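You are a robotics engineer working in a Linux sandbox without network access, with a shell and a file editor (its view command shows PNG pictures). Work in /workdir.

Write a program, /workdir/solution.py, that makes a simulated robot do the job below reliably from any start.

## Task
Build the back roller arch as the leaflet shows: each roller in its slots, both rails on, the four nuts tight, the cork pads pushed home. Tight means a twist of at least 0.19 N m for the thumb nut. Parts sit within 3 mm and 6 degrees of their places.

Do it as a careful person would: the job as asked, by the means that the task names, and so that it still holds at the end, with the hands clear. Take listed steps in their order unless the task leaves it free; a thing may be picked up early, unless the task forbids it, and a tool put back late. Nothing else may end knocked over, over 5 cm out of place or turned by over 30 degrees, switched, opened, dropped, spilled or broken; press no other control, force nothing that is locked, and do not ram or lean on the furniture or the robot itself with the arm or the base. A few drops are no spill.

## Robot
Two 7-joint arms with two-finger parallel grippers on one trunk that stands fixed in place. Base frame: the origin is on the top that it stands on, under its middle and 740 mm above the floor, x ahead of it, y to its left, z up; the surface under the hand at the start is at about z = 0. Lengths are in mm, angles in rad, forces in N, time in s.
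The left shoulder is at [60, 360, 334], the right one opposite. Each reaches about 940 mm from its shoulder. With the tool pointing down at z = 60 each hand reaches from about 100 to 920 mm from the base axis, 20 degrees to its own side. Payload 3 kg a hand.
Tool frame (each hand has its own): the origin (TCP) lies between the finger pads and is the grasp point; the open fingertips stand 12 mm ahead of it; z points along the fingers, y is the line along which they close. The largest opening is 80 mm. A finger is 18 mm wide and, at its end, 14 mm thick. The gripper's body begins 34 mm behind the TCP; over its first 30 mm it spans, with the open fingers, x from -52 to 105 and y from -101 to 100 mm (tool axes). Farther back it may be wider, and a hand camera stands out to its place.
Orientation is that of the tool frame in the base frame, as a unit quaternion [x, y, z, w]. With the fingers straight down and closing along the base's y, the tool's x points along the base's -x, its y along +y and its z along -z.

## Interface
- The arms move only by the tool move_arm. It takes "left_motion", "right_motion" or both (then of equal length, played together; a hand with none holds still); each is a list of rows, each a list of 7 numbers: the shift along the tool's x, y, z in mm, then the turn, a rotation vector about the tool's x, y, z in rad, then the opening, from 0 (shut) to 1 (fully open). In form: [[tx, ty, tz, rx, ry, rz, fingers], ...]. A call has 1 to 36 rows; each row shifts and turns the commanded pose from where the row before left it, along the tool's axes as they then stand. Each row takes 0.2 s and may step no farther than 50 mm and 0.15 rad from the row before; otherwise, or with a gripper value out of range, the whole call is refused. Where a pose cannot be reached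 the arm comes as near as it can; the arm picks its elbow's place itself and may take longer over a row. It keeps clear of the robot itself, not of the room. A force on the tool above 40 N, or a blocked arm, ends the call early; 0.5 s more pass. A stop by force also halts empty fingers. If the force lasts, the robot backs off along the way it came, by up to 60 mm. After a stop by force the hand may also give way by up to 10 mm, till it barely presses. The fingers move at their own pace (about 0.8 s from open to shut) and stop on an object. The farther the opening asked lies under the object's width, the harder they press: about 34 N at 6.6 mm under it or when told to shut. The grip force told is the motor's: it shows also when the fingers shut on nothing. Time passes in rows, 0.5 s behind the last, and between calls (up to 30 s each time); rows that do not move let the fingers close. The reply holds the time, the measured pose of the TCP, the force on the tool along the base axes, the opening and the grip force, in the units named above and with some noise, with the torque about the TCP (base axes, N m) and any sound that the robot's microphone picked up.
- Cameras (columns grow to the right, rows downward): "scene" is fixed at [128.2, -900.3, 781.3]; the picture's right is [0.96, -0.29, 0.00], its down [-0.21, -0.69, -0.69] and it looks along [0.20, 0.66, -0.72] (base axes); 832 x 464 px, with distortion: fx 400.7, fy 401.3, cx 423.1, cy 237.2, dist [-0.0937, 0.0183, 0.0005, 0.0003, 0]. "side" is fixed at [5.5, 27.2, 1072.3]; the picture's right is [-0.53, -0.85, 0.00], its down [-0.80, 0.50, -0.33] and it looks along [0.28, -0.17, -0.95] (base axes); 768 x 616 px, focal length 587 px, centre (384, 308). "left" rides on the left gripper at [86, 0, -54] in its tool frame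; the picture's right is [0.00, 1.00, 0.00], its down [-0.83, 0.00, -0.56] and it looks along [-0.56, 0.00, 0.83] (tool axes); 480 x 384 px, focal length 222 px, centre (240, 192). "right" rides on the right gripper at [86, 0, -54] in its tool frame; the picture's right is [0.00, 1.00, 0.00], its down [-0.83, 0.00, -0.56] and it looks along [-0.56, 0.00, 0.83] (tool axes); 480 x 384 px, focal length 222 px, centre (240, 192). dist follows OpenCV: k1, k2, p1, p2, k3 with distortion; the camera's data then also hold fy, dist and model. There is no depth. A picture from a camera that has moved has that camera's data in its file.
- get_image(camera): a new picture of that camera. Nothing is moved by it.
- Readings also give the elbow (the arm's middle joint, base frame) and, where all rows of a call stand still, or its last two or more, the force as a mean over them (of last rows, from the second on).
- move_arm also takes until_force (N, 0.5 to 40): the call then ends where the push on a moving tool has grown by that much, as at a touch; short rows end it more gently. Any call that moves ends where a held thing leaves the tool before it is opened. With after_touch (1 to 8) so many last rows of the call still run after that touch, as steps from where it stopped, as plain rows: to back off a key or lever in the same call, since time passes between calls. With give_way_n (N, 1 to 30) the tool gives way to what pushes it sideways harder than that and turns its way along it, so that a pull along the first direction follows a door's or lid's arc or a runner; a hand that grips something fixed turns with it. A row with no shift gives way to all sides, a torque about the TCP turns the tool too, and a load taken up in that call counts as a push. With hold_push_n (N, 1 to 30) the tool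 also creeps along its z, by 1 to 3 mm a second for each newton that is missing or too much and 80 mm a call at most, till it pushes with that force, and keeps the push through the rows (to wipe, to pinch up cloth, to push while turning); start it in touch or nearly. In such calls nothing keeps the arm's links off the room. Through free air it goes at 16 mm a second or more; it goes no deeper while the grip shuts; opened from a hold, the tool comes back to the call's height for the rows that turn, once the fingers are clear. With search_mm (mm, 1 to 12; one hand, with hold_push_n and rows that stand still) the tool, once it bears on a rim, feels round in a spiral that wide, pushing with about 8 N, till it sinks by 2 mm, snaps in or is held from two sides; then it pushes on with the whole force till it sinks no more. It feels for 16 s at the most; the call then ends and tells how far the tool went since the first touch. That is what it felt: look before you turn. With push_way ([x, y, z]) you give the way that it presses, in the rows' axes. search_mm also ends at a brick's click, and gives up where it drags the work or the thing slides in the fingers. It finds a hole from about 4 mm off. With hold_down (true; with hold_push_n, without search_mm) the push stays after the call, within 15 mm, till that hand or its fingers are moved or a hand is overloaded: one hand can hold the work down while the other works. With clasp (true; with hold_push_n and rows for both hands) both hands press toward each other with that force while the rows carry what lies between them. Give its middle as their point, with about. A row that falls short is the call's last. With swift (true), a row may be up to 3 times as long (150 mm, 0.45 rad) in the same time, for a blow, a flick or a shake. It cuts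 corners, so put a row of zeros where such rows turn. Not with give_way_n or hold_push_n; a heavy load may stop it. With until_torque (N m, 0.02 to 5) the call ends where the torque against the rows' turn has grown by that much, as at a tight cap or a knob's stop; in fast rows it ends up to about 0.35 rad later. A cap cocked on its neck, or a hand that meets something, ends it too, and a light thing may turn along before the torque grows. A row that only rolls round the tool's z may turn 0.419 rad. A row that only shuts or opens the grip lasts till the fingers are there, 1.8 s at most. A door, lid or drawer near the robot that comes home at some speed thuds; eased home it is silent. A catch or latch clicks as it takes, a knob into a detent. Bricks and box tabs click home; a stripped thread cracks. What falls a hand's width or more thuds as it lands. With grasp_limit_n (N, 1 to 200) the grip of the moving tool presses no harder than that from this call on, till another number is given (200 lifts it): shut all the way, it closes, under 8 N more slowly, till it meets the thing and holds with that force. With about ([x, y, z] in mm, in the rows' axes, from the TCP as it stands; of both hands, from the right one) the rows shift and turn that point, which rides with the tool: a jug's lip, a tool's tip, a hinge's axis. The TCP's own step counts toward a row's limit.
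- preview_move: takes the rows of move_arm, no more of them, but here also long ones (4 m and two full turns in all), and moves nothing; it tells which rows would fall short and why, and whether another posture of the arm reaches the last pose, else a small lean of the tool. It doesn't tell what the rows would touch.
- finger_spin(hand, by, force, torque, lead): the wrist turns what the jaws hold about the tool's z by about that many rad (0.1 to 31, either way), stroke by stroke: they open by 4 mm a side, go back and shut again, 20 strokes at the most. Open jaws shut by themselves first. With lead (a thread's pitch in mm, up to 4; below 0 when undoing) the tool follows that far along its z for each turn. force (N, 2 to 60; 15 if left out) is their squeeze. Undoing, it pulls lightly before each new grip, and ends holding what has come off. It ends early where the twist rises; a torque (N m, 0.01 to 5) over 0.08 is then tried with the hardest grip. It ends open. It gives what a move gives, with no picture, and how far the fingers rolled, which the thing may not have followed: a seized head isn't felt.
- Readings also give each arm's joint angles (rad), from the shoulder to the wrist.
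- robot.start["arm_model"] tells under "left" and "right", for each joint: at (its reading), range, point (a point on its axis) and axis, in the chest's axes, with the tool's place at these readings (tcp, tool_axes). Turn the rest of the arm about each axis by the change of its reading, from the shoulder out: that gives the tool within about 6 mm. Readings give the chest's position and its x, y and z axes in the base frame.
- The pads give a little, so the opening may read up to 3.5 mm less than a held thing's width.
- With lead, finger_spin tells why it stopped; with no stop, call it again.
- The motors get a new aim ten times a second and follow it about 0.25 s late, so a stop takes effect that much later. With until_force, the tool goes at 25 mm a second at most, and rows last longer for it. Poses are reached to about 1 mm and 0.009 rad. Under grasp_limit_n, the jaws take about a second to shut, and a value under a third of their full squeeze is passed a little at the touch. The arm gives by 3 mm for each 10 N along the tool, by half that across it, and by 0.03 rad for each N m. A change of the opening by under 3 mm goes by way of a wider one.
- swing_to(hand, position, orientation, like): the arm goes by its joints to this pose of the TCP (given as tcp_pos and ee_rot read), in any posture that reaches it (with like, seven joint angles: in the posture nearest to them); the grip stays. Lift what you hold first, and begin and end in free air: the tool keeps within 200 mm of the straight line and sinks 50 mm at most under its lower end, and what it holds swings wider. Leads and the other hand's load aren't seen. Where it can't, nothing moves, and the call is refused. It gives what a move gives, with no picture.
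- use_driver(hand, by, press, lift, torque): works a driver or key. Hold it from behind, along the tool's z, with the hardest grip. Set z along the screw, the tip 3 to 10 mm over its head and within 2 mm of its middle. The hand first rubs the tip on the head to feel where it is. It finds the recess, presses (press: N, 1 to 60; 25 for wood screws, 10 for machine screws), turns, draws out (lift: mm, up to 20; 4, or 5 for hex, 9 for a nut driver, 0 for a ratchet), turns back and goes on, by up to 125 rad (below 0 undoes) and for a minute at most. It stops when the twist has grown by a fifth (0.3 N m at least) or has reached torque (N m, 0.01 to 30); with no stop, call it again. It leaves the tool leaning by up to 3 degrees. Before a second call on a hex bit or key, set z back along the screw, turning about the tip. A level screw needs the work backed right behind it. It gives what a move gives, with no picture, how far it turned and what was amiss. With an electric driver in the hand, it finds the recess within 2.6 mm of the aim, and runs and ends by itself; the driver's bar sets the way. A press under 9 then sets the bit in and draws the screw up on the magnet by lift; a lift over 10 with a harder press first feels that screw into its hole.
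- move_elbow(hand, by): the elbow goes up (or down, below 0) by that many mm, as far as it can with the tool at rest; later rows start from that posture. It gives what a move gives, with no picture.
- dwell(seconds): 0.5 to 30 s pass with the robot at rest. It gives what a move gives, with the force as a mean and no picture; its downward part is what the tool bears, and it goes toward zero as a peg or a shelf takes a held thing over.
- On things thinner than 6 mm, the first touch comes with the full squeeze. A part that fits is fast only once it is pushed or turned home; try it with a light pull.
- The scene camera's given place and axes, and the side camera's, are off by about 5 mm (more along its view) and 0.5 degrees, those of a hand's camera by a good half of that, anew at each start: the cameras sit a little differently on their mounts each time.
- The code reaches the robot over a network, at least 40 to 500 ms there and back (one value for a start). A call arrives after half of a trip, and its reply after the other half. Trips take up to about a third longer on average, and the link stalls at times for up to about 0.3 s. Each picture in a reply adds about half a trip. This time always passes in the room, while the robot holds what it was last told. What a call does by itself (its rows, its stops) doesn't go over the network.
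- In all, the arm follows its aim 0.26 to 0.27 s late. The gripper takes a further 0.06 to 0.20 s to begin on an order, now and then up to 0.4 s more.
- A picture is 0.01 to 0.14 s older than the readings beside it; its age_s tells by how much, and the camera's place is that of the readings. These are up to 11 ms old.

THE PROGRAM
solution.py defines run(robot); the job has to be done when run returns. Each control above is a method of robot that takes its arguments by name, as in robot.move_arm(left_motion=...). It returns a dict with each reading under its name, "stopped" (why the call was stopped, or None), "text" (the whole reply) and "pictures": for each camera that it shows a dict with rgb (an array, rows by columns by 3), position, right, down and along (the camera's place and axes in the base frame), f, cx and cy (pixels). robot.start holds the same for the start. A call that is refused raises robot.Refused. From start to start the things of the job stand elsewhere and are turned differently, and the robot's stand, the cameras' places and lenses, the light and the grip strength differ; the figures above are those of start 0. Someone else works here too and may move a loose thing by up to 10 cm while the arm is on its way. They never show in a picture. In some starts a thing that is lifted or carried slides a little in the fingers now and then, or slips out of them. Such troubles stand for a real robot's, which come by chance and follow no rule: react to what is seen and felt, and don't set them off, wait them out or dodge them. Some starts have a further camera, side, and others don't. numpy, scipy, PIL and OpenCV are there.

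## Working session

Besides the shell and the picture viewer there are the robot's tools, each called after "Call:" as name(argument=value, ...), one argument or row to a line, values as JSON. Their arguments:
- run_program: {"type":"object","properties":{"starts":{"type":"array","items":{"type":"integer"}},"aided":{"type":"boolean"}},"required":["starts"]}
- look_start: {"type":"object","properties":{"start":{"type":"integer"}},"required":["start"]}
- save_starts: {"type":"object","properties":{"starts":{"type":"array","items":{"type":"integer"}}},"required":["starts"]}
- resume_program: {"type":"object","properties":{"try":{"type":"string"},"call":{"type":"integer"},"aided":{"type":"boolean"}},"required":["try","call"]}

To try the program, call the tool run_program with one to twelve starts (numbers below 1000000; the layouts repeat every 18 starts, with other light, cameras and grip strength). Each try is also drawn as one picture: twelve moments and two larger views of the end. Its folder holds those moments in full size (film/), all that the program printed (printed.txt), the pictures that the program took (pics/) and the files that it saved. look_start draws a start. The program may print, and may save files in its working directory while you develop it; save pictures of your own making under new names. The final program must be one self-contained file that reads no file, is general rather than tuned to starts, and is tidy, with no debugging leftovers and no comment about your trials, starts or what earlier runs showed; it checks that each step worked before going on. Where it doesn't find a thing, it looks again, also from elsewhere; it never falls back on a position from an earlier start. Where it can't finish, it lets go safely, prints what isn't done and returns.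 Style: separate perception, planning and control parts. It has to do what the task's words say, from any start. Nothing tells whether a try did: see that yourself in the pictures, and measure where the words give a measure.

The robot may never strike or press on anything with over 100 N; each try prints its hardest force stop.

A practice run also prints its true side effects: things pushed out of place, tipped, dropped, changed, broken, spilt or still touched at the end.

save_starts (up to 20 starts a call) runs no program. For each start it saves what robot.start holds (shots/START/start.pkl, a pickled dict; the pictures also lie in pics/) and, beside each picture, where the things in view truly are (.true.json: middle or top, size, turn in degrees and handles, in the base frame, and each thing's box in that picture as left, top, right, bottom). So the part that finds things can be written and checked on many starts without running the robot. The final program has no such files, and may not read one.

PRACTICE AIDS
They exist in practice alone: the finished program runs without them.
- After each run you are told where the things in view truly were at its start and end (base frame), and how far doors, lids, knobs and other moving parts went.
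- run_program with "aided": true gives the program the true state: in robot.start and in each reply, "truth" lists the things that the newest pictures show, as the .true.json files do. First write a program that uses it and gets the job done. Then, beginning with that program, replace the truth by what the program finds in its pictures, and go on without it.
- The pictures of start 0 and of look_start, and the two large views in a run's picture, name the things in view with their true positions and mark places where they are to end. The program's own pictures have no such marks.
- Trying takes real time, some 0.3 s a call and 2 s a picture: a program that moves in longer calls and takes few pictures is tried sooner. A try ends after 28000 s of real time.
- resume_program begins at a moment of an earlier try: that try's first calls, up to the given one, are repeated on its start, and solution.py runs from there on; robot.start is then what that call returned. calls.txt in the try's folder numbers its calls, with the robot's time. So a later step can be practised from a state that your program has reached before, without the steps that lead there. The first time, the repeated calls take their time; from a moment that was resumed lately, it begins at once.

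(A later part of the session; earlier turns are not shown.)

Call:
run_program(
  starts=[239,240],
  aided=true,
)

```text
start 239: the program ran to its end; ended at 2252 s after 1462 calls; force stops 0; side effects: none; picture: runs/044_start239/film.png
truly, at the start (base frame, mm): arch frame middle [355.0, -179.0, 37.0], turned -91.0 degrees; smooth roller middle [315.0, 262.0, 18.0], turned 74.0 degrees; ridged roller middle [140.0, 43.0, 18.0], turned -11.0 degrees; ball roller middle [306.0, -413.0, 24.0], turned -95.0 degrees; ridged roller middle [301.0, -469.0, 24.0], turned -95.0 degrees; ball roller middle [547.0, 251.0, 17.0], turned -90.0 degrees; ridged roller middle [396.0, -684.0, 18.0], turned 53.0 degrees; smooth roller middle [296.0, -524.0, 24.0], turned -95.0 degrees; curved rail middle [221.0, -158.0, 26.0], turned -90.0 degrees; cork pad middle [451.0, 81.0, 14.0], turned -106.0 degrees; curved rail middle [489.0, -176.0, 26.0], turned -91.0 degrees; cork pad middle [477.0, 175.0, 14.0], turned -97.0 degrees; thumb nut middle [474.0, -566.0, 8.0], turned -17.0 degrees; thumb nut middle [508.0, -436.0, 8.0], turned 90.0 degrees; thumb nut middle [424.0, -426.0, 8.0], turned 60.0 degrees; thumb nut middle [442.0, -510.0, 8.0], turned -64.0 degrees
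truly, at the end (base frame, mm): arch frame middle [356.0, -179.0, 37.0], turned -91.0 degrees; smooth roller middle [358.0, -59.0, 37.0], turned -90.0 degrees; ridged roller middle [356.0, -259.0, 54.0], turned -90.0 degrees; ball roller middle [358.0, -139.0, 64.0], turned -90.0 degrees; ridged roller middle [358.0, -99.0, 54.0], turned 90.0 degrees; ball roller middle [357.0, -219.0, 65.0], turned 89.0 degrees; ridged roller middle [357.0, -179.0, 68.0], turned 89.0 degrees; smooth roller middle [356.0, -299.0, 37.0], turned -91.0 degrees; curved rail middle [422.0, -180.0, 56.0], turned 89.0 degrees; cork pad middle [358.0, -12.0, 40.0], turned 90.0 degrees; curved rail middle [291.0, -178.0, 56.0], turned -91.0 degrees; cork pad middle [355.0, -346.0, 40.0], turned 89.0 degrees; thumb nut middle [421.0, -346.0, 44.0], turned -137.0 degrees; thumb nut middle [424.0, -14.0, 44.0], turned 136.0 degrees; thumb nut middle [289.0, -344.0, 44.0], turned -28.0 degrees; thumb nut middle [292.0, -12.0, 44.0], turned 24.0 degrees
Setback: forced.
Setback: forced.
Setback: forced.
Setback: forced.
Setback: forced.
Setback: forced.
Setback: forced.
Setback: forced.
Setback: forced.
The arch is built.

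start 240: the program ran to its end; ended at 2671 s after 1434 calls; force stops 1, the hardest at 40 N; side effects: none; picture: runs/044_start240/film.png
truly, at the start (base frame, mm): arch frame middle [326.0, -287.0, 37.0], turned -89.0 degrees; smooth roller middle [290.0, 40.0, 24.0], turned -90.0 degrees; ridged roller middle [305.0, 130.0, 18.0], turned 138.0 degrees; ball roller middle [289.0, -517.0, 24.0], turned -91.0 degrees; ridged roller middle [288.0, -572.0, 24.0], turned -91.0 degrees; ball roller middle [56.0, -129.0, 17.0], turned 2.0 degrees; ridged roller middle [386.0, -782.0, 18.0], turned -29.0 degrees; smooth roller middle [288.0, -628.0, 24.0], turned -91.0 degrees; curved rail middle [195.0, -276.0, 26.0], turned -82.0 degrees; cork pad middle [435.0, -36.0, 14.0], turned 119.0 degrees; curved rail middle [432.0, -315.0, 26.0], turned -91.0 degrees; cork pad middle [589.0, 91.0, 14.0], turned -87.0 degrees; thumb nut middle [492.0, -613.0, 8.0], turned -161.0 degrees; thumb nut middle [111.0, -488.0, 8.0], turned 74.0 degrees; thumb nut middle [491.0, -550.0, 8.0], turned 40.0 degrees; thumb nut middle [438.0, -633.0, 8.0], turned -13.0 degrees
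truly, at the end (base frame, mm): arch frame middle [326.0, -288.0, 37.0], turned -89.0 degrees; smooth roller middle [325.0, -168.0, 37.0], turned -89.0 degrees; ridged roller middle [327.0, -288.0, 68.0], turned -89.0 degrees; ball roller middle [327.0, -328.0, 64.0], turned -89.0 degrees; ridged roller middle [327.0, -367.0, 54.0], turned -89.0 degrees; ball roller middle [326.0, -247.0, 64.0], turned 91.0 degrees; ridged roller middle [325.0, -208.0, 54.0], turned -89.0 degrees; smooth roller middle [328.0, -407.0, 37.0], turned -89.0 degrees; curved rail middle [392.0, -287.0, 56.0], turned -89.0 degrees; cork pad middle [323.0, -121.0, 40.0], turned 91.0 degrees; curved rail middle [260.0, -289.0, 56.0], turned -89.0 degrees; cork pad middle [329.0, -455.0, 40.0], turned -89.0 degrees; thumb nut middle [395.0, -453.0, 44.0], turned 103.0 degrees; thumb nut middle [263.0, -455.0, 44.0], turned -19.0 degrees; thumb nut middle [389.0, -121.0, 44.0], turned 92.0 degrees; thumb nut middle [257.0, -123.0, 44.0], turned 86.0 degrees
Setback: forced.
Setback: forced.
Setback: a smooth roller slipped out of the fingers.
Setback: forced.
Setback: forced.
Setback: forced.
Setback: forced.
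Setback: forced.
Setback: a thumb nut could not be slid along.
Setback: forced.
Setback: forced.
The arch is built.
```

```bash
cd /workdir; for r in 239 240; do echo == $r; grep -E 'PLAN|SETB|stray|screwed|pressed|lost' runs/044_start$r/log.txt | cut -c1-150; done; grep -i "stop\|force" runs/044_start240/moves.txt | grep -v "torque\|push\|touch" | cut -c1-250 | head
```

```text
== 239
67 #51 PLAN Transfer ridged roller<396.9 -684.4 18.0|-37.2 0.0 0.0> right <396.9 -684.4 18.0|-37.2 0.0 0.0> -> [0. 0.] <355.7 -178.8 69.5|-0.6 -0.0 -0
118 #74 lost ridged roller<355.1 -178.8 68.3|-0.4 0.0 -0.0>
118 #74 SETBACK forced
139 #89 stray ridged roller<355.3 -178.8 67.3|-0.5 -0.0 -0.0> tilt 0.01 q0.72 s0.2 ERR [ 0.3  0.2 -0.7] yaw 0.5 tilt 0
139 #89 PLAN settle ridged roller<355.3 -178.8 67.3|-0.5 -0.0 -0.0> [0. 0.] 0
141 #91 PLAN Transfer ridged roller<140.2 42.7 18.0|79.1 0.0 -0.0> right <140.2 42.7 18.0|79.1 4.0 -0.0> -> [80.  0.] <354.9 -258.7 55.8|-0.1 4.0 8.0>
177 #115 PLAN Transfer ridged roller<300.9 -468.5 24.0|-5.0 0.0 -0.0> right <300.9 -468.5 24.0|173.9 -7.9 8.1> -> [-80.   0.] <356.1 -98.6 55.8|0.5 -7
215 #139 PLAN Transfer ball roller<305.9 -412.5 24.0|-5.1 0.0 -0.0> left <306.0 -411.7 29.9|174.9 -0.0 8.0> -> [-40.   0.] <356.1 -139.2 72.1|179.4 0.
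260 #164 lost ball roller<355.6 -139.3 65.8|-0.7 0.1 8.1>
260 #164 SETBACK forced
289 #181 stray ball roller<356.2 -138.3 63.8|-0.6 0.0 -0.0> tilt 0.00 q0.62 s0.3 ERR [ 0.2  0.7 -0.2] yaw 0.4 tilt 0
289 #181 PLAN settle ball roller<356.2 -138.3 63.8|-0.6 0.0 -0.0> [-40.   0.] 0
295 #183 PLAN Transfer ball roller<546.6 251.3 18.0|0.1 -0.0 -0.0> left <618.6 250.9 22.0|0.1 -0.0 8.0> -> aside <192.0 118.9 24.8|-0.0 -0.0 16.0> 18.
336 #204 PLAN Transfer ball roller<120.0 120.0 18.0|0.0 0.0 0.0> right <120.0 120.0 18.0|180.0 -0.0 0.0> -> [40.  0.] <355.3 -218.7 66.1|-0.6 -0.0 8.0
376 #230 PLAN Transfer smooth roller<315.3 262.0 18.0|-16.0 0.0 -0.0> right <315.3 262.0 18.0|-16.0 0.0 -0.0> -> [-120.    0.] <356.6 -59.0 38.7|179.4
412 #252 lost smooth roller<356.4 -59.1 38.2|179.4 0.1 16.0>
412 #252 SETBACK forced
430 #267 stray smooth roller<356.8 -57.9 36.3|-0.4 0.2 -0.0> tilt 0.20 q0.64 s0.2 ERR [-0.2  0.1 -0.7] yaw 0.6 tilt 30
430 #267 PLAN settle smooth roller<356.8 -57.9 36.3|-0.4 0.2 -0.0> [-120.    0.] 0
451 #278 PLAN Transfer smooth roller<296.1 -523.7 24.0|-5.4 0.0 -0.0> right <296.1 -524.5 29.9|-5.4 0.0 8.0> -> [120.   0.] <354.3 -299.6 44.6|-0.6 -0
482 #301 PLAN Transfer rail<221.2 -157.6 0.0|-90.1 0.0 0.0> left <220.5 -179.6 53.9|89.9 -0.0 -6.0> -> [ 0. 66.] <422.2 -157.4 95.9|-90.6 -0.0 -6.0> 6
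534 #335 lost rail<420.8 -179.0 41.5|89.4 -0.2 0.5>
534 #335 SETBACK forced
566 #352 stray rail<420.8 -179.3 30.3|-90.6 -0.0 0.0> tilt 0.04 q0.75 s0.4 ERR [-0.2  0.7  0.3] yaw 0.4 tilt 0
566 #352 PLAN settle rail<420.8 -179.3 30.3|-90.6 -0.0 0.0> [ 0. 66.] 0
579 #354 PLAN Transfer cork pad<451.2 80.9 0.0|-16.1 -0.0 0.0> left <451.2 80.9 18.3|-16.1 -0.0 0.0> -> aside <150.0 -120.0 21.3|-150.0 -0.0 0.0> 27.8
630 #376 PLAN shove rail<489.1 -176.3 0.0|-90.7 -0.0 -0.0> right <490.6 -266.3 55.7|-0.7 15.0 35.0> [  1. 100.   0.] 0 18.71
662 #389 lost rail<490.1 -111.0 0.0|-90.9 -0.0 -0.0>
684 #405 stray rail<530.5 -154.6 78.5|106.7 18.2 56.2> tilt 121.87 q0.25 s0.8 ERR [ 22.1 -49.1  38.8] yaw 16.7 tilt 0
706 #414 stray rail<456.0 -163.2 75.8|115.4 11.9 87.6> tilt 87.65 q0.13 s1.0 ERR [ -9.7 -35.9  50.9] yaw 25.4 tilt 0
743 #431 stray rail<489.0 -116.2 0.1|-90.4 0.0 0.0> tilt 0.00 q0.83 s0.2 ERR [-0.  -0.2  0. ] yaw -0.4 tilt 0
743 #431 PLAN shove rail<489.0 -116.2 0.1|-90.4 0.0 0.0> right <491.3 -245.4 41.2|-0.4 15.0 -0.0> [ 0. 40.  0.] 0 16.77
776 #440 lost rail<488.9 -76.8 0.1|-90.4 0.0 0.0>
799 #457 stray rail<488.3 -77.1 0.1|-90.1 0.0 0.0> tilt 0.00 q0.85 s0.1 ERR [ 0.3 -0.1  0. ] yaw -0.1 tilt 0
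799 #457 PLAN Transfer rail<488.3 -77.1 0.1|-90.1 0.0 0.0> left <487.1 -55.1 53.9|-90.1 0.0 11.0> -> [  0. -66.] <288.5 -156.2 95.8|-90.6 0.0 11.0> 7.
860 #492 lost rail<290.1 -178.0 41.4|-90.7 -0.1 0.3>
860 #492 SETBACK forced
890 #509 stray rail<290.0 -178.3 30.2|89.3 0.1 0.1> tilt 0.11 q0.73 s0.4 ERR [ 0.  -0.3  0.2] yaw 0.3 tilt 0
890 #509 PLAN settle rail<290.0 -178.3 30.2|89.3 0.1 0.1> [  0. -66.] 0
904 #511 PLAN Transfer thumb nut<507.9 -435.8 0.0|2.4 -0.0 -0.0> right <507.9 -435.8 13.5|2.4 -0.0 -0.0> -> [-166.   66.] <423.7 -13.8 59.5|74.3 -0.0 
941 #533 lost thumb nut<423.6 -14.0 44.8|74.2 -0.0 -0.2>
941 #533 SETBACK forced
958 #548 stray thumb nut<423.1 -13.3 42.4|6.8 0.0 0.9> tilt 0.90 q0.68 s0.3 ERR [ 0.1  0.6 -0.1] yaw 0.0 tilt 0
958 #548 PLAN settle thumb nut<423.1 -13.3 42.4|6.8 0.0 0.9> [-166.   66.] 0
1429 #948   screwed 38.00 [-0.00 0.00] True True 42.7
1432 #952 PLAN Transfer thumb nut<441.9 -510.2 0.0|2.0 0.0 -0.0> right <441.9 -510.2 13.5|2.0 0.0 -0.0> -> [-166.  -66.] <291.9 -11.7 59.5|119.6 0.0 -
1568 #1020   screwed 40.00 [-2 2.60] True True 43.2
1571 #1022 lost thumb nut<292.4 -12.0 45.9|119.6 -0.2 -0.2>
1571 #1022 SETBACK forced
1589 #1037 stray thumb nut<291.7 -12.6 36.5|-136.2 -0.0 1.3> tilt 1.26 q0.71 s0.2 ERR [-0.4 -0.4 -0. ] yaw 0.0 tilt 0
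1589 #1037 PLAN settle thumb nut<291.7 -12.6 36.5|-136.2 -0.0 1.3> [-166.  -66.] 0
1620 #1056   screwed 0.40 [-0.00 0.00] True True 43.2
1624 #1060 PLAN Transfer thumb nut<474.5 -566.3 0.0|3.8 -0.0 -0.0> right <474.5 -566.3 13.5|3.8 -0.0 -0.0> -> [166.  66.] <421.1 -345.5 59.5|-90.5 -0.
1872 #1241   screwed 38.00 [-1.00 0.00] True True 43.1
1876 #1245 PLAN Transfer thumb nut<424.2 -425.5 0.0|-2.0 -0.0 0.0> right <424.2 -425.5 13.5|-32.0 -0.0 0.0> -> aside <480.0 30.0 16.5|0.0 -0.0 0.0> 7.
1908 #1266 PLAN Transfer thumb nut<480.0 30.0 0.0|0.0 0.0 0.0> left <480.0 30.0 13.5|0.0 -0.0 0.0> -> [166. -66.] <288.1 -344.3 59.5|-90.3 -0.0 0.0> 1
2045 #1336   screwed 40.00 [-1.80 3.00] True True 43.5
2049 #1340 PLAN Transfer cork pad<150.0 -120.0 0.0|30.0 0.0 0.0> left <150.0 -120.0 14.3|-150.0 -0.0 0.0> -> [-167.    0.] <358.7 -12.2 44.3|179.5 0.0
2078 #1362 lost cork pad<358.2 -12.0 29.3|-0.5 -0.3 0.1>
2078 #1362 SETBACK forced
2134 #1395 stray cork pad<358.3 -11.4 25.8|-0.4 -0.4 3.3> tilt 3.28 q0.63 s0.5 ERR [ 0.2 -0.2 -0.1] yaw -0.4 tilt 0
2134 #1395 PLAN settle cork pad<358.3 -11.4 25.8|-0.4 -0.4 3.3> [-167.    0.] 0
2153 #1400   pressed -0.36 [-0.2 -0.4  2.2]
2155 #1403 PLAN Transfer cork pad<477.3 175.5 0.0|-7.2 -0.0 -0.0> right <476.9 175.6 15.3|172.8 7.0 0.0> -> [167.   0.] <354.5 -346.1 45.3|-0.8 7.0 -0
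2184 #1424 lost cork pad<354.9 -346.5 29.5|179.6 -0.2 0.0>
2184 #1424 SETBACK forced
2200 #1439 stray cork pad<346.2 -343.9 67.0|-172.4 30.5 2.6> tilt 149.38 q0.30 s0.3 ERR [-1.7  2.4 14.9] yaw 8.6 tilt 0
2215 #1448 stray cork pad<355.5 -346.4 25.9|-0.5 -0.2 -1.3> tilt 1.27 q0.62 s0.7 ERR [ 0.5 -0.1  0. ] yaw 0.5 tilt 0
2215 #1448 PLAN settle cork pad<355.5 -346.4 25.9|-0.5 -0.2 -1.3> [167.   0.] 0
2240 #1456   pressed -0.47 [ 0.1 -0.2  1.5]
== 240
77 #51 PLAN Transfer ridged roller<386.2 -781.7 18.0|60.8 -0.0 -0.0> right <386.2 -781.7 18.0|60.8 -0.0 -0.0> -> [-80.   0.] <324.8 -207.3 55.8|0.8 -0
138 #74 lost ridged roller<324.6 -207.2 55.8|0.6 -0.1 0.1>
138 #74 SETBACK forced
161 #89 stray ridged roller<324.5 -207.5 54.3|0.5 -0.1 0.0> tilt 0.05 q0.69 s0.1 ERR [-0.5 -0.5  0.3] yaw -0.5 tilt 0
161 #89 PLAN settle ridged roller<324.5 -207.5 54.3|0.5 -0.1 0.0> [-80.   0.] 0
165 #91 PLAN Transfer ridged roller<304.9 130.0 18.0|48.0 -0.0 -0.0> left <304.9 130.0 18.0|-132.0 0.0 0.0> -> [0. 0.] <326.1 -287.3 69.5|0.7 0.0 -0.0
216 #118 PLAN Transfer ridged roller<288.5 -572.1 24.0|-0.8 -0.0 0.0> right <288.5 -572.1 24.0|-0.8 4.0 0.0> -> [80.  0.] <327.1 -367.3 55.8|1.9 3.8 1
261 #143 PLAN Transfer ball roller<56.5 -128.8 18.0|-88.4 0.0 -0.0> left <56.5 -128.8 18.0|91.6 -0.0 8.0> -> [-40.   0.] <325.3 -247.3 66.1|-179.2 -0.
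315 #168 lost ball roller<325.9 -246.8 65.5|1.0 -0.2 -0.2>
315 #168 SETBACK forced
347 #185 stray ball roller<326.1 -246.6 64.6|0.8 0.1 0.0> tilt 0.06 q0.59 s0.2 ERR [ 0.1 -0.6 -0.4] yaw -0.2 tilt 9
347 #185 PLAN settle ball roller<326.1 -246.6 64.6|0.8 0.1 0.0> [-40.   0.] 0
354 #187 PLAN Transfer ball roller<289.4 -516.1 24.0|-1.0 -0.0 -0.0> right <289.4 -516.1 24.0|-1.0 8.0 -0.0> -> [40.  0.] <326.3 -327.4 66.1|1.9 7.9 8
392 #210 PLAN Transfer smooth roller<290.5 41.1 24.0|-0.1 -0.0 0.0> left <290.5 41.1 24.0|179.9 0.0 -0.0> -> [-120.    0.] <324.4 -167.2 38.7|-179.2 -
422 #223 lost smooth roller<289.8 39.5 62.8|-0.1 -0.0 0.0>
422 #223 SETBACK a smooth roller slipped out of the fingers
442 #238 stray smooth roller<289.8 41.7 24.0|0.2 -0.1 0.0> tilt 0.09 q0.46 s0.2 ERR [-0.2  0.7  0. ] yaw 0.2 tilt 47
442 #238 PLAN Transfer smooth roller<289.8 41.7 24.0|0.2 -0.1 0.0> left <289.8 41.7 24.0|-179.8 0.1 -0.0> -> [-120.    0.] <324.4 -167.2 38.7|-179.2 -
480 #259 lost smooth roller<324.2 -167.1 37.8|0.7 0.1 -15.9>
480 #259 SETBACK forced
513 #276 stray smooth roller<324.3 -167.0 36.8|0.7 0.2 0.0> tilt 0.17 q0.62 s0.3 ERR [-0.7  0.  -0.2] yaw -0.3 tilt 60
513 #276 PLAN settle smooth roller<324.3 -167.0 36.8|0.7 0.2 0.0> [-120.    0.] 0
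524 #278 PLAN Transfer smooth roller<287.8 -627.3 24.0|-1.1 0.0 0.0> right <287.8 -627.3 24.0|-1.1 0.0 0.0> -> [120.   0.] <327.4 -407.0 38.7|0.8 0.0 
561 #301 PLAN shove rail<195.3 -275.6 -0.0|-81.7 0.0 -0.0> left <170.6 -107.4 13.5|-81.7 -0.0 -0.0> [ 1. 40.  0.] 28 13.54
604 #315 lost rail<196.7 -234.3 -0.0|-81.6 0.0 -0.0>
628 #330 stray rail<196.3 -227.3 0.0|-81.6 -0.0 0.0> tilt 0.00 q0.72 s0.2 ERR [ 0.3 -0.3  0. ] yaw 0.4 tilt 0
628 #330 PLAN Transfer rail<196.3 -227.3 0.0|-81.6 -0.0 0.0> left <193.1 -205.5 54.0|-81.6 -0.0 0.0> -> [ 0. 66.] <391.6 -264.1 95.9|-89.2 -0.0 -0.0> 
690 #360 lost rail<391.5 -288.8 40.6|-89.2 0.3 -0.4>
690 #360 SETBACK forced
723 #377 stray rail<391.7 -287.0 30.4|-89.2 -0.0 0.1> tilt 0.10 q0.69 s0.4 ERR [-0.3 -0.   0.4] yaw -0.2 tilt 0
723 #377 PLAN settle rail<391.7 -287.0 30.4|-89.2 -0.0 0.1> [ 0. 66.] 0
753 #388 PLAN Transfer cork pad<435.1 -36.3 -0.0|29.0 0.0 0.0> right <435.1 -36.3 14.3|29.0 0.0 0.0> -> aside <120.0 150.0 17.3|120.0 -0.0 0.0> 22.40
803 #408 PLAN shove rail<431.7 -314.7 0.0|-90.8 -0.0 0.0> right <434.7 -515.5 20.4|-0.8 30.0 15.0> [  2. 160.   0.] 0 15.81
832 #419 lost rail<435.0 -155.1 0.0|-90.9 -0.0 0.0>
858 #435 stray rail<425.0 -162.9 0.1|-87.4 0.0 0.0> tilt 0.00 q0.83 s0.1 ERR [0.  0.1 0. ] yaw -0.4 tilt 0
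858 #435 PLAN shove rail<425.0 -162.9 0.1|-87.4 0.0 0.0> right <438.0 -312.5 32.2|2.6 30.0 -0.0> [-3. 60.  0.] 0 14.08
895 #444 lost rail<422.7 -103.3 0.1|-87.5 -0.0 0.0>
924 #459 stray rail<420.6 -105.4 0.1|-87.1 -0.0 0.0> tilt 0.00 q0.89 s0.1 ERR [-0.4 -0.4  0. ] yaw -0.1 tilt 0
924 #459 PLAN Transfer rail<420.6 -105.4 0.1|-87.1 -0.0 0.0> left <419.5 -83.4 54.0|-87.1 -0.0 0.0> -> [  0. -66.] <259.5 -266.1 96.0|-89.2 -0.0 -0.0>
1007 #501 lost rail<259.5 -287.9 41.3|-89.2 -0.1 -0.1>
1007 #501 SETBACK forced
1050 #520 stray rail<218.1 -196.4 36.7|86.9 8.9 56.2> tilt 56.64 q0.16 s1.9 ERR [-19.2  92.6  -5. ] yaw -4.1 tilt 0
1077 #531 stray rail<259.4 -287.8 30.8|-89.2 -0.0 -0.0> tilt 0.06 q0.72 s0.4 ERR [0.4 0.2 0.8] yaw -0.2 tilt 0
1077 #531 PLAN settle rail<259.4 -287.8 30.8|-89.2 -0.0 -0.0> [  0. -66.] 0
1103 #542 PLAN Transfer thumb nut<491.0 -550.4 0.0|5.0 -0.0 -0.0> right <491.0 -550.4 13.5|5.0 -0.0 -0.0> -> [-166.   66.] <388.7 -120.4 59.5|75.9 0.0
1147 #564 lost thumb nut<389.5 -120.1 45.2|75.8 0.2 0.2>
1147 #564 SETBACK forced
1168 #579 stray thumb nut<389.6 -120.6 43.2|-155.3 -0.0 1.0> tilt 1.04 q0.74 s0.2 ERR [-0.5 -0.4  0.7] yaw 0.0 tilt 0
1168 #579 PLAN settle thumb nut<389.6 -120.6 43.2|-155.3 -0.0 1.0> [-166.   66.] 0
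1739 #979   screwed 38.00 [-0.00 0.00] True True 36.8
1743 #983 PLAN Transfer thumb nut<492.5 -613.2 0.0|0.7 -0.0 -0.0> right <492.5 -613.2 13.5|0.7 -0.0 -0.0> -> [166.  66.] <394.9 -451.0 59.5|-74.1 -0.0
1898 #1050   screwed 40.00 [-3.00 1.00] True True 36.9
1901 #1052 lost thumb nut<394.1 -451.2 44.9|-74.0 0.3 -0.1>
1901 #1052 SETBACK forced
1922 #1067 stray thumb nut<395.0 -451.5 37.1|-13.9 0.0 0.3> tilt 0.26 q0.69 s0.2 ERR [-0.1  0.5  0.6] yaw 0.0 tilt 0
1922 #1067 PLAN settle thumb nut<395.0 -451.5 37.1|-13.9 0.0 0.3> [166.  66.] 0
1955 #1082   screwed 0.40 [-0.00 0.00] True True 36.5
1960 #1086 PLAN Transfer thumb nut<438.6 -633.5 -0.0|0.6 0.0 0.0> right <438.6 -633.5 13.5|0.6 0.0 0.0> -> [-166.  -66.] <258.7 -121.8 59.5|120.7 0.0 
2114 #1153   screwed 40.00 [-2 2.80] True True 37.3
2118 #1157 PLAN shove thumb nut<111.1 -488.1 0.0|-1.0 -0.0 0.0> right <91.3 -519.3 19.1|-46.0 45.0 -0.0> [14. 14.  0.] 0 23.66
2145 #1167 lost thumb nut<125.6 -474.1 0.0|-1.0 -0.0 0.0>
2161 #1180 stray thumb nut<124.5 -475.3 0.1|-1.0 0.0 0.0> tilt 0.00 q0.64 s0.2 ERR [ 0.5 -0.3 -0.4] yaw 0.0 tilt 0
2161 #1180 PLAN shove thumb nut<124.5 -475.3 0.1|-1.0 0.0 0.0> right <131.4 -493.1 32.7|-1.0 45.0 35.0> [ 0. 20.  0.] 0 27.26
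2184 #1188 lost thumb nut<124.1 -462.6 0.1|-1.0 0.0 0.0>
2184 #1188 SETBACK a thumb nut could not be slid along
2221 #1205 stray thumb nut<124.4 -462.8 0.1|152.7 -0.0 0.0> tilt 0.00 q0.63 s0.2 ERR [ 0.4  0.2 -0.4] yaw 0.0 tilt 0
2221 #1205 PLAN Transfer thumb nut<124.4 -462.8 0.1|152.7 -0.0 0.0> right <129.3 -470.5 16.1|-57.3 52.0 -0.0> -> aside <486.5 -606.5 19.1|-45.0 52.0 0
2259 #1224 PLAN Transfer thumb nut<480.0 -600.0 0.0|0.0 0.0 0.0> right <480.0 -600.0 13.5|0.0 -0.0 0.0> -> [166. -66.] <262.2 -453.8 59.5|-89.1 -0.0 0
2454 #1319   screwed 64.00 [-0.00 4.00] True True 36.1
2460 #1323 PLAN Transfer cork pad<120.0 150.0 0.0|120.0 0.0 0.0> right <120.0 150.0 14.3|120.0 -0.0 0.0> -> [-167.    0.] <322.7 -120.9 44.3|0.9 -0.0 
2497 #1346 lost cork pad<323.3 -121.0 29.4|1.2 -0.0 0.2>
2497 #1346 SETBACK forced
2562 #1379 stray cork pad<323.3 -121.2 26.5|1.1 -0.3 -0.5> tilt 0.56 q0.68 s0.5 ERR [ 0.2 -0.1  0.6] yaw 0.1 tilt 0
2562 #1379 PLAN settle cork pad<323.3 -121.2 26.5|1.1 -0.3 -0.5> [-167.    0.] 0
2580 #1384   pressed -0.50 [-0.1  0.6  1.2]
2582 #1387 PLAN Transfer cork pad<588.8 91.0 -0.0|3.0 -0.0 0.0> right <589.3 91.1 19.3|3.0 7.0 0.0> -> [167.   0.] <330.6 -454.6 49.3|1.1 7.0 -0.0> 5.
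2621 #1410 lost cork pad<329.0 -454.6 28.9|1.2 0.2 0.2>
2621 #1410 SETBACK forced
2645 #1425 stray cork pad<329.0 -454.4 26.5|0.5 -0.1 1.7> tilt 1.72 q0.67 s1.0 ERR [-0.   0.2  0.6] yaw -0.5 tilt 0
2645 #1425 PLAN settle cork pad<329.0 -454.4 26.5|0.5 -0.1 1.7> [167.   0.] 0
2664 #1430   pressed -0.43 [ 0.9 -0.2  1.1]
419 #221 move_ l 11 <290.4 40.4 62.7|179.9 -0.1 0.1> F [0.4, -0.6, 0.2] M [0.01, 0.04, -0.03] gap 0.2 1.2s stopped in row 10 (left hand): the held thing left the tool; the commanded pose is now the measured one
799 #406 move_ r 6 <119.3 149.5 14.3|120.0 0.1 0.1> F [0.5, -0.3, 1.7] M [0.0, -0.02, -0.01] gap 33.2 1.4s stopped in row 6 (right hand): the force on the tool changed by as much as was asked; the commanded pose now lies on the row's lin
2070 #1133 move_ r 16 <256.8 -121.9 59.6|6.2 0.2 0.0> F [-2.5, -4.5, 11.5] M [0.25, 0.03, -0.05] gap 24.1 8.1s stopped in row 16 (right hand): the force on the tool passed its limit at 40 N (the readings are from after the stop); the command
2181 #1186 move_ r 6 <131.0 -472.3 33.3|-1.3 45.0 34.9> F [0.9, -1.3, 3.2] M [0.01, 0.03, 0.0] gap 0.0 0.8s stopped in row 6 (right hand): the force on the tool changed by as much as was asked; the commanded pose now lies on the row's lin
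2256 #1222 move_ r 6 <486.2 -606.9 15.7|-44.9 52.1 0.2> F [-0.1, -0.1, 0.9] M [-0.02, 0.02, 0.02] gap 24.9 0.9s stopped in row 6 (right hand): the force on the tool changed by as much as was asked; the commanded pose now lies on the row's lin
2314 #1251 move_ r 16 <262.5 -454.4 59.6|-110.8 -0.2 0.0> F [-1.3, -0.5, -0.4] M [0.0, 0.03, -0.02] gap 24.9 1.7s stopped in row 3 (right hand): the arm was blocked (arm near the robot's body); the commanded pose is now the measured one
2319 #1255 move_ r 16 <262.4 -454.5 59.8|-117.8 -0.1 -0.1> F [0.0, -1.2, 0.4] M [-0.01, 0.07, 0.0] gap 24.9 1.7s stopped in row 4 (right hand): the arm was blocked (arm near the robot's body); the commanded pose is now the measured one
2325 #1259 move_ r 16 <262.4 -454.7 59.8|-124.2 -0.1 0.1> F [-0.3, -0.2, -0.1] M [-0.02, -0.01, 0.03] gap 24.8 1.9s stopped in row 4 (right hand): the arm was blocked (arm near the robot's body); the commanded pose is now the measured one
2333 #1263 move_ r 16 <262.7 -454.0 59.1|65.0 -0.2 0.0> F [0.2, 0.6, 0.5] M [0.0, 0.02, 0.04] gap 24.9 5.3s stopped in row 16 (right hand): the arm was blocked (arm near the robot's body); the commanded pose is now the measured one
2342 #1267 move_ r 16 <262.3 -454.1 59.5|139.8 -0.1 0.0> F [-0.4, 0.4, 0.0] M [0.05, -0.03, -0.01] gap 24.5 3.6s stopped in row 11 (right hand): the arm was blocked (arm near the robot's body); the commanded pose is now the measured one
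```

```bash
cd /workdir; grep -c "near the robot" runs/0[34]*/moves.txt | grep -v ":0"; awk '{n=substr($2,2)+0} (n>=1128&&n<=1140)||(n>=1244&&n<=1320)' runs/044_start240/moves.txt | cut -c1-200
```

```text
runs/030_start119/moves.txt:10
runs/031_start132/moves.txt:1
runs/032_start150/moves.txt:14
runs/037_start186/moves.txt:14
runs/044_start240/moves.txt:11
2054 #1128 move_ r 1 <257.4 -122.3 59.5|-124.3 0.2 -0.1> F [2.7, -0.9, -0.3] M [0.03, -0.02, 0.01] gap 24.6 1.2s
2058 #1129 move_ r 16 <257.4 -122.2 58.9|6.5 0.3 -0.1> F [-3.9, -0.1, 0.4] M [0.03, 0.02, -0.03] gap 24.6 6.8s
2060 #1130 move_ r 1 <257.4 -122.2 58.9|6.3 0.5 -0.1> F [-0.7, 0.3, 0.5] M [0.02, -0.01, -0.03] gap 31.8 1.9s
2064 #1131 move_ r 15 <257.5 -121.4 59.3|-124.1 0.1 -0.1> F [-0.2, 0.6, -0.6] M [-0.04, 0.01, 0.03] gap 31.8 1.3s
2065 #1132 move_ r 1 <257.6 -121.3 60.4|-124.1 0.1 0.1> F [-0.7, -0.2, 2.7] M [-0.02, -0.02, 0.0] gap 24.1 1.2s
2070 #1133 move_ r 16 <256.8 -121.9 59.6|6.2 0.2 0.0> F [-2.5, -4.5, 11.5] M [0.25, 0.03, -0.05] gap 24.1 8.1s stopped in row 16 (right hand): the force on the tool passed its limit at 40 N (the readi
2072 #1134 move_ r 1 <255.9 -122.4 59.8|6.2 0.2 0.1> F [-0.1, -0.3, 1.0] M [-0.01, -0.01, 0.0] gap 32.3 3.5s
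2076 #1135 move_ r 15 <257.5 -121.6 57.8|-124.3 0.0 0.2> F [1.3, 0.0, -0.4] M [0.01, 0.03, -0.01] gap 32.3 1.7s
2078 #1136 move_ r 1 <257.4 -121.6 57.7|-124.5 0.0 0.0> F [-0.6, -0.5, 0.2] M [-0.06, -0.03, 0.06] gap 24.6 1.2s
2082 #1137 move_ r 16 <257.6 -121.7 57.0|6.3 0.1 0.0> F [-0.5, 2.3, -2.3] M [-0.01, 0.03, 0.03] gap 24.5 6.1s
2083 #1138 move_ r 1 <257.9 -121.6 57.9|6.3 0.1 0.1> F [-0.8, 0.1, -0.1] M [0.02, 0.01, -0.01] gap 31.6 1.4s
2087 #1139 move_ r 15 <257.7 -122.0 57.4|-124.3 0.0 0.2> F [-1.2, 0.5, 0.2] M [0.03, 0.01, -0.02] gap 31.6 1.5s
2088 #1140 move_ r 1 <257.6 -122.0 57.6|-124.5 0.1 0.2> F [1.4, -1.4, -0.4] M [0.0, 0.0, 0.01] gap 24.5 0.9s
2304 #1244 move_ r 1 <262.3 -454.1 78.2|-89.4 0.2 0.0> F [-0.7, 0.1, -0.1] M [0.04, 0.01, 0.01] gap 25.1 0.5s
2306 #1246 move_ r 2 <262.0 -453.5 68.2|-89.4 0.1 0.1> F [0.4, 0.0, -0.7] M [0.01, 0.01, 0.01] gap 25.1 0.7s
2308 #1247 move_ r 5 <262.4 -453.7 59.3|-88.9 -0.1 0.1> F [-0.7, 0.1, -0.9] M [0.0, 0.0, -0.03] gap 25.1 1.2s
2309 #1248 move_ r 1 <262.4 -453.7 59.2|-88.9 -0.2 -0.0> F [0.4, -0.4, -0.1] M [0.04, 0.01, -0.02] gap 32.1 0.9s
2311 #1249 move_ r 3 <262.4 -454.4 59.5|-88.9 -0.2 -0.0> F [-0.2, 0.1, 0.0] M [0.0, 0.03, -0.03] gap 32.1 0.4s
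2312 #1250 move_ r 1 <262.5 -454.4 59.7|-88.9 -0.2 -0.0> F [0.2, 0.7, 0.1] M [0.0, 0.01, -0.02] gap 24.9 0.9s
2314 #1251 move_ r 16 <262.5 -454.4 59.6|-110.8 -0.2 0.0> F [-1.3, -0.5, -0.4] M [0.0, 0.03, -0.02] gap 24.9 1.7s stopped in row 3 (right hand): the arm was blocked (arm near the robot's body); the co
2315 #1252 move_ r 1 <262.5 -454.3 59.6|-110.7 -0.2 0.0> F [0.8, -0.8, -0.7] M [-0.04, -0.01, 0.0] gap 32.0 0.8s
2316 #1253 move_ r 4 <262.3 -454.5 59.9|-89.1 -0.2 -0.0> F [0.5, -0.2, -0.1] M [0.02, -0.02, 0.03] gap 32.0 0.5s
2318 #1254 move_ r 1 <262.5 -454.5 59.8|-89.0 -0.2 -0.0> F [1.8, 0.5, -0.3] M [-0.01, -0.01, -0.01] gap 24.9 0.9s
2319 #1255 move_ r 16 <262.4 -454.5 59.8|-117.8 -0.1 -0.1> F [0.0, -1.2, 0.4] M [-0.01, 0.07, 0.0] gap 24.9 1.7s stopped in row 4 (right hand): the arm was blocked (arm near the robot's body); the com
2321 #1256 move_ r 1 <262.4 -454.5 59.7|-117.8 -0.1 -0.1> F [0.4, 0.8, -0.4] M [-0.03, 0.0, -0.01] gap 31.7 0.8s
2322 #1257 move_ r 4 <262.8 -454.8 60.0|-88.9 -0.1 0.1> F [-0.2, -1.1, -0.3] M [0.02, 0.01, 0.01] gap 31.7 0.5s
2324 #1258 move_ r 1 <262.6 -454.7 59.9|-89.0 -0.2 -0.0> F [-0.4, -0.2, 0.2] M [0.0, 0.0, 0.01] gap 24.8 0.8s
2325 #1259 move_ r 16 <262.4 -454.7 59.8|-124.2 -0.1 0.1> F [-0.3, -0.2, -0.1] M [-0.02, -0.01, 0.03] gap 24.8 1.9s stopped in row 4 (right hand): the arm was blocked (arm near the robot's body); the 
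2326 #1260 move_ r 1 <262.4 -454.6 59.8|-124.2 -0.1 0.1> F [0.0, 0.6, -0.1] M [0.02, -0.02, 0.0] gap 31.7 0.8s
2328 #1261 move_ r 4 <262.5 -454.7 59.8|-89.0 0.0 -0.3> F [-0.3, -0.2, 0.6] M [0.01, 0.01, 0.0] gap 31.7 0.5s
2329 #1262 move_ r 1 <262.5 -454.7 59.7|-89.1 0.1 -0.2> F [-0.6, 0.5, 0.2] M [-0.01, -0.01, -0.01] gap 25.1 0.8s
2333 #1263 move_ r 16 <262.7 -454.0 59.1|65.0 -0.2 0.0> F [0.2, 0.6, 0.5] M [0.0, 0.02, 0.04] gap 24.9 5.3s stopped in row 16 (right hand): the arm was blocked (arm near the robot's body); the command
2334 #1264 move_ r 1 <262.6 -454.0 59.1|65.0 -0.2 0.1> F [-0.8, 0.5, -0.9] M [-0.03, -0.02, -0.02] gap 32.1 1.0s
2338 #1265 move_ r 14 <262.6 -454.5 60.0|-88.9 -0.0 0.2> F [1.2, -0.6, -0.3] M [-0.01, 0.01, 0.02] gap 32.1 1.2s
2340 #1266 move_ r 1 <262.3 -454.2 59.9|-89.0 -0.0 0.2> F [0.1, -1.0, 1.5] M [-0.01, 0.01, 0.01] gap 24.5 0.8s
2342 #1267 move_ r 16 <262.3 -454.1 59.5|139.8 -0.1 0.0> F [-0.4, 0.4, 0.0] M [0.05, -0.03, -0.01] gap 24.5 3.6s stopped in row 11 (right hand): the arm was blocked (arm near the robot's body); the co
2344 #1268 move_ r 1 <262.4 -454.0 59.5|139.8 -0.1 0.0> F [0.7, -0.4, 0.0] M [0.02, 0.01, 0.0] gap 31.6 0.9s
2346 #1269 move_ r 10 <262.1 -453.9 59.9|-88.9 0.2 -0.2> F [-0.2, 0.3, 0.0] M [0.01, -0.04, -0.03] gap 31.6 0.9s
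2348 #1270 move_ r 1 <262.2 -453.9 59.9|-89.1 0.2 -0.2> F [0.5, 0.6, 0.2] M [0.02, 0.01, 0.0] gap 24.9 1.1s
2352 #1271 move_ r 16 <263.0 -454.9 59.4|41.8 -0.1 -0.0> F [2.3, 2.6, -1.9] M [0.0, -0.03, 0.04] gap 24.9 5.6s
2353 #1272 move_ r 1 <262.9 -455.1 60.1|41.8 0.0 -0.1> F [0.1, 0.1, -0.6] M [0.01, 0.03, -0.03] gap 31.8 1.0s
2357 #1273 move_ r 15 <262.9 -454.7 59.3|-88.9 -0.1 -0.1> F [-0.2, 0.3, 0.1] M [0.02, 0.02, -0.03] gap 31.8 1.1s
2358 #1274 move_ r 1 <262.9 -454.7 59.4|-89.0 -0.2 -0.0> F [0.3, 0.0, 0.6] M [0.04, -0.02, -0.01] gap 24.8 1.0s
2363 #1275 move_ r 16 <262.7 -454.5 59.2|41.8 -0.1 -0.0> F [-0.8, 0.0, 0.7] M [-0.01, 0.03, -0.06] gap 24.8 5.7s
2365 #1276 move_ r 1 <263.0 -454.5 59.2|41.8 -0.1 -0.0> F [0.6, 0.0, 0.3] M [0.01, 0.0, -0.01] gap 32.4 1.0s
2369 #1277 move_ r 15 <262.8 -454.6 58.4|-88.8 -0.1 -0.1> F [0.6, -0.6, 0.7] M [0.02, -0.02, 0.0] gap 32.4 1.1s
2370 #1278 move_ r 1 <262.9 -454.6 58.6|-89.0 -0.2 -0.0> F [0.8, 0.8, -0.9] M [-0.01, -0.02, -0.03] gap 25.0 0.8s
2374 #1279 move_ r 16 <262.4 -455.1 57.8|41.7 0.1 0.0> F [-5.0, -1.6, 0.3] M [0.0, -0.01, -0.01] gap 25.0 4.7s
2376 #1280 move_ r 1 <262.5 -455.1 57.8|41.5 0.0 -0.1> F [-0.3, 0.0, 0.5] M [-0.01, -0.02, 0.01] gap 31.6 1.3s
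2380 #1281 move_ r 15 <263.2 -454.5 57.4|-88.8 -0.1 -0.1> F [-0.2, -1.0, -0.1] M [0.01, 0.03, -0.01] gap 31.6 1.1s
2381 #1282 move_ r 1 <262.4 -454.1 58.2|-88.9 0.0 -0.2> F [-2.0, 0.5, 0.3] M [0.01, 0.01, 0.01] gap 24.7 0.9s
2385 #1283 move_ r 16 <262.0 -455.8 57.3|62.3 0.0 0.0> F [-0.3, -0.3, 0.8] M [-0.05, -0.01, 0.04] gap 24.7 5.2s stopped in row 16 (right hand): the arm was blocked (arm near the robot's body); the com
2386 #1284 move_ r 1 <262.1 -455.8 57.3|62.3 0.0 0.0> F [0.1, 0.3, -0.3] M [-0.01, -0.04, -0.01] gap 32.4 0.8s
2390 #1285 move_ r 14 <262.8 -454.5 57.5|-89.0 -0.2 -0.0> F [0.5, 0.2, 1.0] M [0.01, 0.01, -0.04] gap 32.4 1.3s
2391 #1286 move_ r 1 <262.8 -454.4 57.5|-89.0 -0.1 -0.1> F [-1.1, 0.8, 0.3] M [-0.02, 0.01, -0.02] gap 24.6 1.0s
2395 #1287 move_ r 16 <263.0 -455.5 56.9|41.5 0.3 -0.0> F [-2.1, -3.1, -0.8] M [-0.06, 0.08, 0.01] gap 24.6 6.4s
2397 #1288 move_ r 1 <263.6 -454.8 58.0|41.9 -0.2 0.2> F [-0.3, -0.5, 0.5] M [-0.04, -0.01, 0.0] gap 31.6 1.1s
2401 #1289 move_ r 15 <262.2 -454.8 58.2|-89.0 0.0 -0.2> F [0.5, -0.1, 0.7] M [0.03, 0.0, 0.0] gap 31.6 1.1s
2402 #1290 move_ r 1 <262.9 -454.9 58.3|-89.1 0.0 0.0> F [1.6, -0.4, 4.5] M [-0.01, -0.14, -0.03] gap 24.7 1.0s
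2404 #1291 move_ r 16 <262.9 -455.1 58.0|174.2 0.2 -0.0> F [0.5, 0.2, 2.6] M [0.03, 0.05, 0.0] gap 24.7 3.6s stopped in row 9 (right hand): the arm was blocked (arm near the robot's body); the command
2405 #1292 move_ r 1 <262.9 -455.1 57.9|174.2 0.2 -0.0> F [0.9, -0.8, -0.1] M [-0.01, 0.01, 0.03] gap 32.6 1.1s
2408 #1293 move_ r 8 <262.5 -455.5 57.7|-89.0 0.1 0.2> F [0.1, -0.4, 1.1] M [0.0, 0.01, -0.02] gap 32.6 0.7s
2409 #1294 move_ r 1 <262.6 -455.3 57.8|-89.1 0.1 0.2> F [1.1, -0.2, 0.5] M [0.02, -0.03, -0.05] gap 24.8 0.9s
2413 #1295 move_ r 16 <262.7 -455.0 57.3|72.8 -0.1 -0.1> F [0.1, 1.0, 0.6] M [0.05, -0.03, 0.0] gap 24.8 5.3s stopped in row 16 (right hand): the arm was blocked (arm near the robot's body); the comma
2414 #1296 move_ r 1 <262.7 -455.1 57.3|72.8 -0.2 0.0> F [0.0, 1.2, -0.4] M [0.02, -0.02, -0.02] gap 31.5 1.6s
2418 #1297 move_ r 14 <262.4 -454.5 58.1|-88.9 -0.1 -0.1> F [-0.4, -0.5, 0.6] M [0.02, -0.01, 0.04] gap 31.5 1.0s
2420 #1298 move_ r 1 <262.5 -454.5 58.3|-89.0 0.0 -0.2> F [0.2, 0.4, -0.2] M [-0.04, 0.0, 0.02] gap 25.0 1.1s
2422 #1299 move_ r 16 <263.0 -455.2 58.0|171.2 0.1 -0.1> F [2.0, 0.8, -0.3] M [0.01, -0.06, -0.06] gap 25.0 3.7s stopped in row 9 (right hand): the arm was blocked (arm near the robot's body); the com
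2423 #1300 move_ r 1 <262.9 -455.2 57.9|171.2 0.1 -0.1> F [0.2, 0.8, 0.5] M [-0.01, -0.01, 0.0] gap 32.1 1.4s
2426 #1301 move_ r 8 <262.7 -455.7 57.6|-88.9 0.1 0.1> F [0.1, 0.7, 0.0] M [0.04, 0.01, -0.03] gap 32.1 0.7s
2427 #1302 move_ r 1 <262.3 -455.5 57.5|-89.0 0.1 0.1> F [-0.5, 0.6, 3.5] M [0.02, -0.1, -0.04] gap 25.0 1.0s
2429 #1303 move_ r 16 <261.9 -455.2 57.3|-179.1 -0.0 0.0> F [-1.4, -1.0, 1.1] M [0.0, 0.05, 0.04] gap 25.0 3.6s stopped in row 8 (right hand): the arm was blocked (arm near the robot's body); the comm
2431 #1304 move_ r 1 <261.9 -455.3 57.2|-179.2 -0.0 0.0> F [-0.3, 0.1, -0.3] M [-0.04, -0.01, -0.01] gap 31.9 1.1s
2433 #1305 move_ r 8 <262.8 -454.4 57.2|-88.7 -0.2 -0.0> F [-0.9, 0.3, 0.1] M [0.0, -0.01, 0.03] gap 31.9 0.7s
2434 #1306 move_ r 1 <262.4 -454.1 57.4|-88.9 0.0 -0.2> F [-1.5, 0.3, 0.8] M [0.06, -0.09, -0.02] gap 24.9 1.0s
2437 #1307 move_ r 16 <262.3 -454.8 57.2|176.6 -0.0 0.0> F [-1.7, 0.0, 1.5] M [-0.01, 0.03, 0.0] gap 24.8 3.6s stopped in row 8 (right hand): the arm was blocked (arm near the robot's body); the comma
2438 #1308 move_ r 1 <262.3 -454.8 57.1|176.7 -0.0 0.0> F [0.0, -0.2, 0.1] M [0.01, -0.02, -0.04] gap 31.7 1.1s
2440 #1309 move_ r 8 <263.1 -454.3 57.6|-88.8 -0.0 0.2> F [-0.1, 0.7, -0.2] M [-0.04, 0.0, 0.03] gap 31.7 0.6s
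2442 #1310 move_ r 1 <262.4 -453.9 57.7|-88.9 -0.0 0.2> F [-1.9, 0.2, -0.2] M [0.06, 0.09, 0.01] gap 24.5 1.0s
2443 #1311 move_ r 16 <262.5 -454.6 57.5|-129.1 0.2 0.1> F [-2.2, -1.7, 0.1] M [0.02, -0.03, 0.11] gap 24.8 2.4s stopped in row 5 (right hand): the torque grew by the amount asked; the commanded pose 
2444 #1312 move_ r 1 <262.6 -454.5 57.5|-129.3 0.2 0.1> F [-0.3, 0.6, 0.5] M [0.04, -0.03, -0.02] gap 31.8 1.1s
2446 #1313 move_ r 5 <263.8 -454.8 57.5|-89.1 0.0 0.0> F [-1.1, 0.0, 0.1] M [0.0, 0.01, -0.04] gap 31.8 0.6s
2447 #1314 move_ r 1 <262.8 -454.1 57.4|-89.2 0.2 0.0> F [-1.4, 0.3, 1.5] M [-0.05, -0.08, 0.12] gap 24.7 1.1s
2449 #1315 move_ r 36 <262.9 -454.0 57.4|-92.3 0.0 0.0> F [0.4, 0.7, -0.4] M [-0.01, 0.13, -0.08] gap 24.7 1.8s stopped in row 3 (right hand): the torque grew by the amount asked; the commanded pose i
2450 #1316 move_ r 1 <262.9 -454.0 57.3|-92.3 0.0 0.0> F [-0.1, 0.8, 0.4] M [0.01, -0.01, 0.0] gap 31.8 1.2s
2452 #1317 move_ r 3 <262.3 -455.1 56.5|-88.7 0.0 0.0> F [0.7, -0.3, -0.2] M [0.05, 0.01, -0.03] gap 31.8 0.4s
2453 #1318 move_ r 1 <263.0 -454.2 56.8|-88.7 0.2 0.0> F [-0.1, 2.2, 3.9] M [-0.02, -0.16, 0.0] gap 24.7 0.9s
2454 #1319 move_ r 3 <262.5 -455.3 57.4|-157.9 -0.2 -0.0> F [-0.5, -0.5, 1.6] M [0.14, 0.05, 0.11] gap 25.1 1.7s
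2457 #1320 move_ r 1 <262.5 -455.2 57.3|-158.0 -0.2 -0.0> F [0.8, -0.5, 0.2] M [0.02, 0.01, 0.04] gap 31.9 1.9s
```

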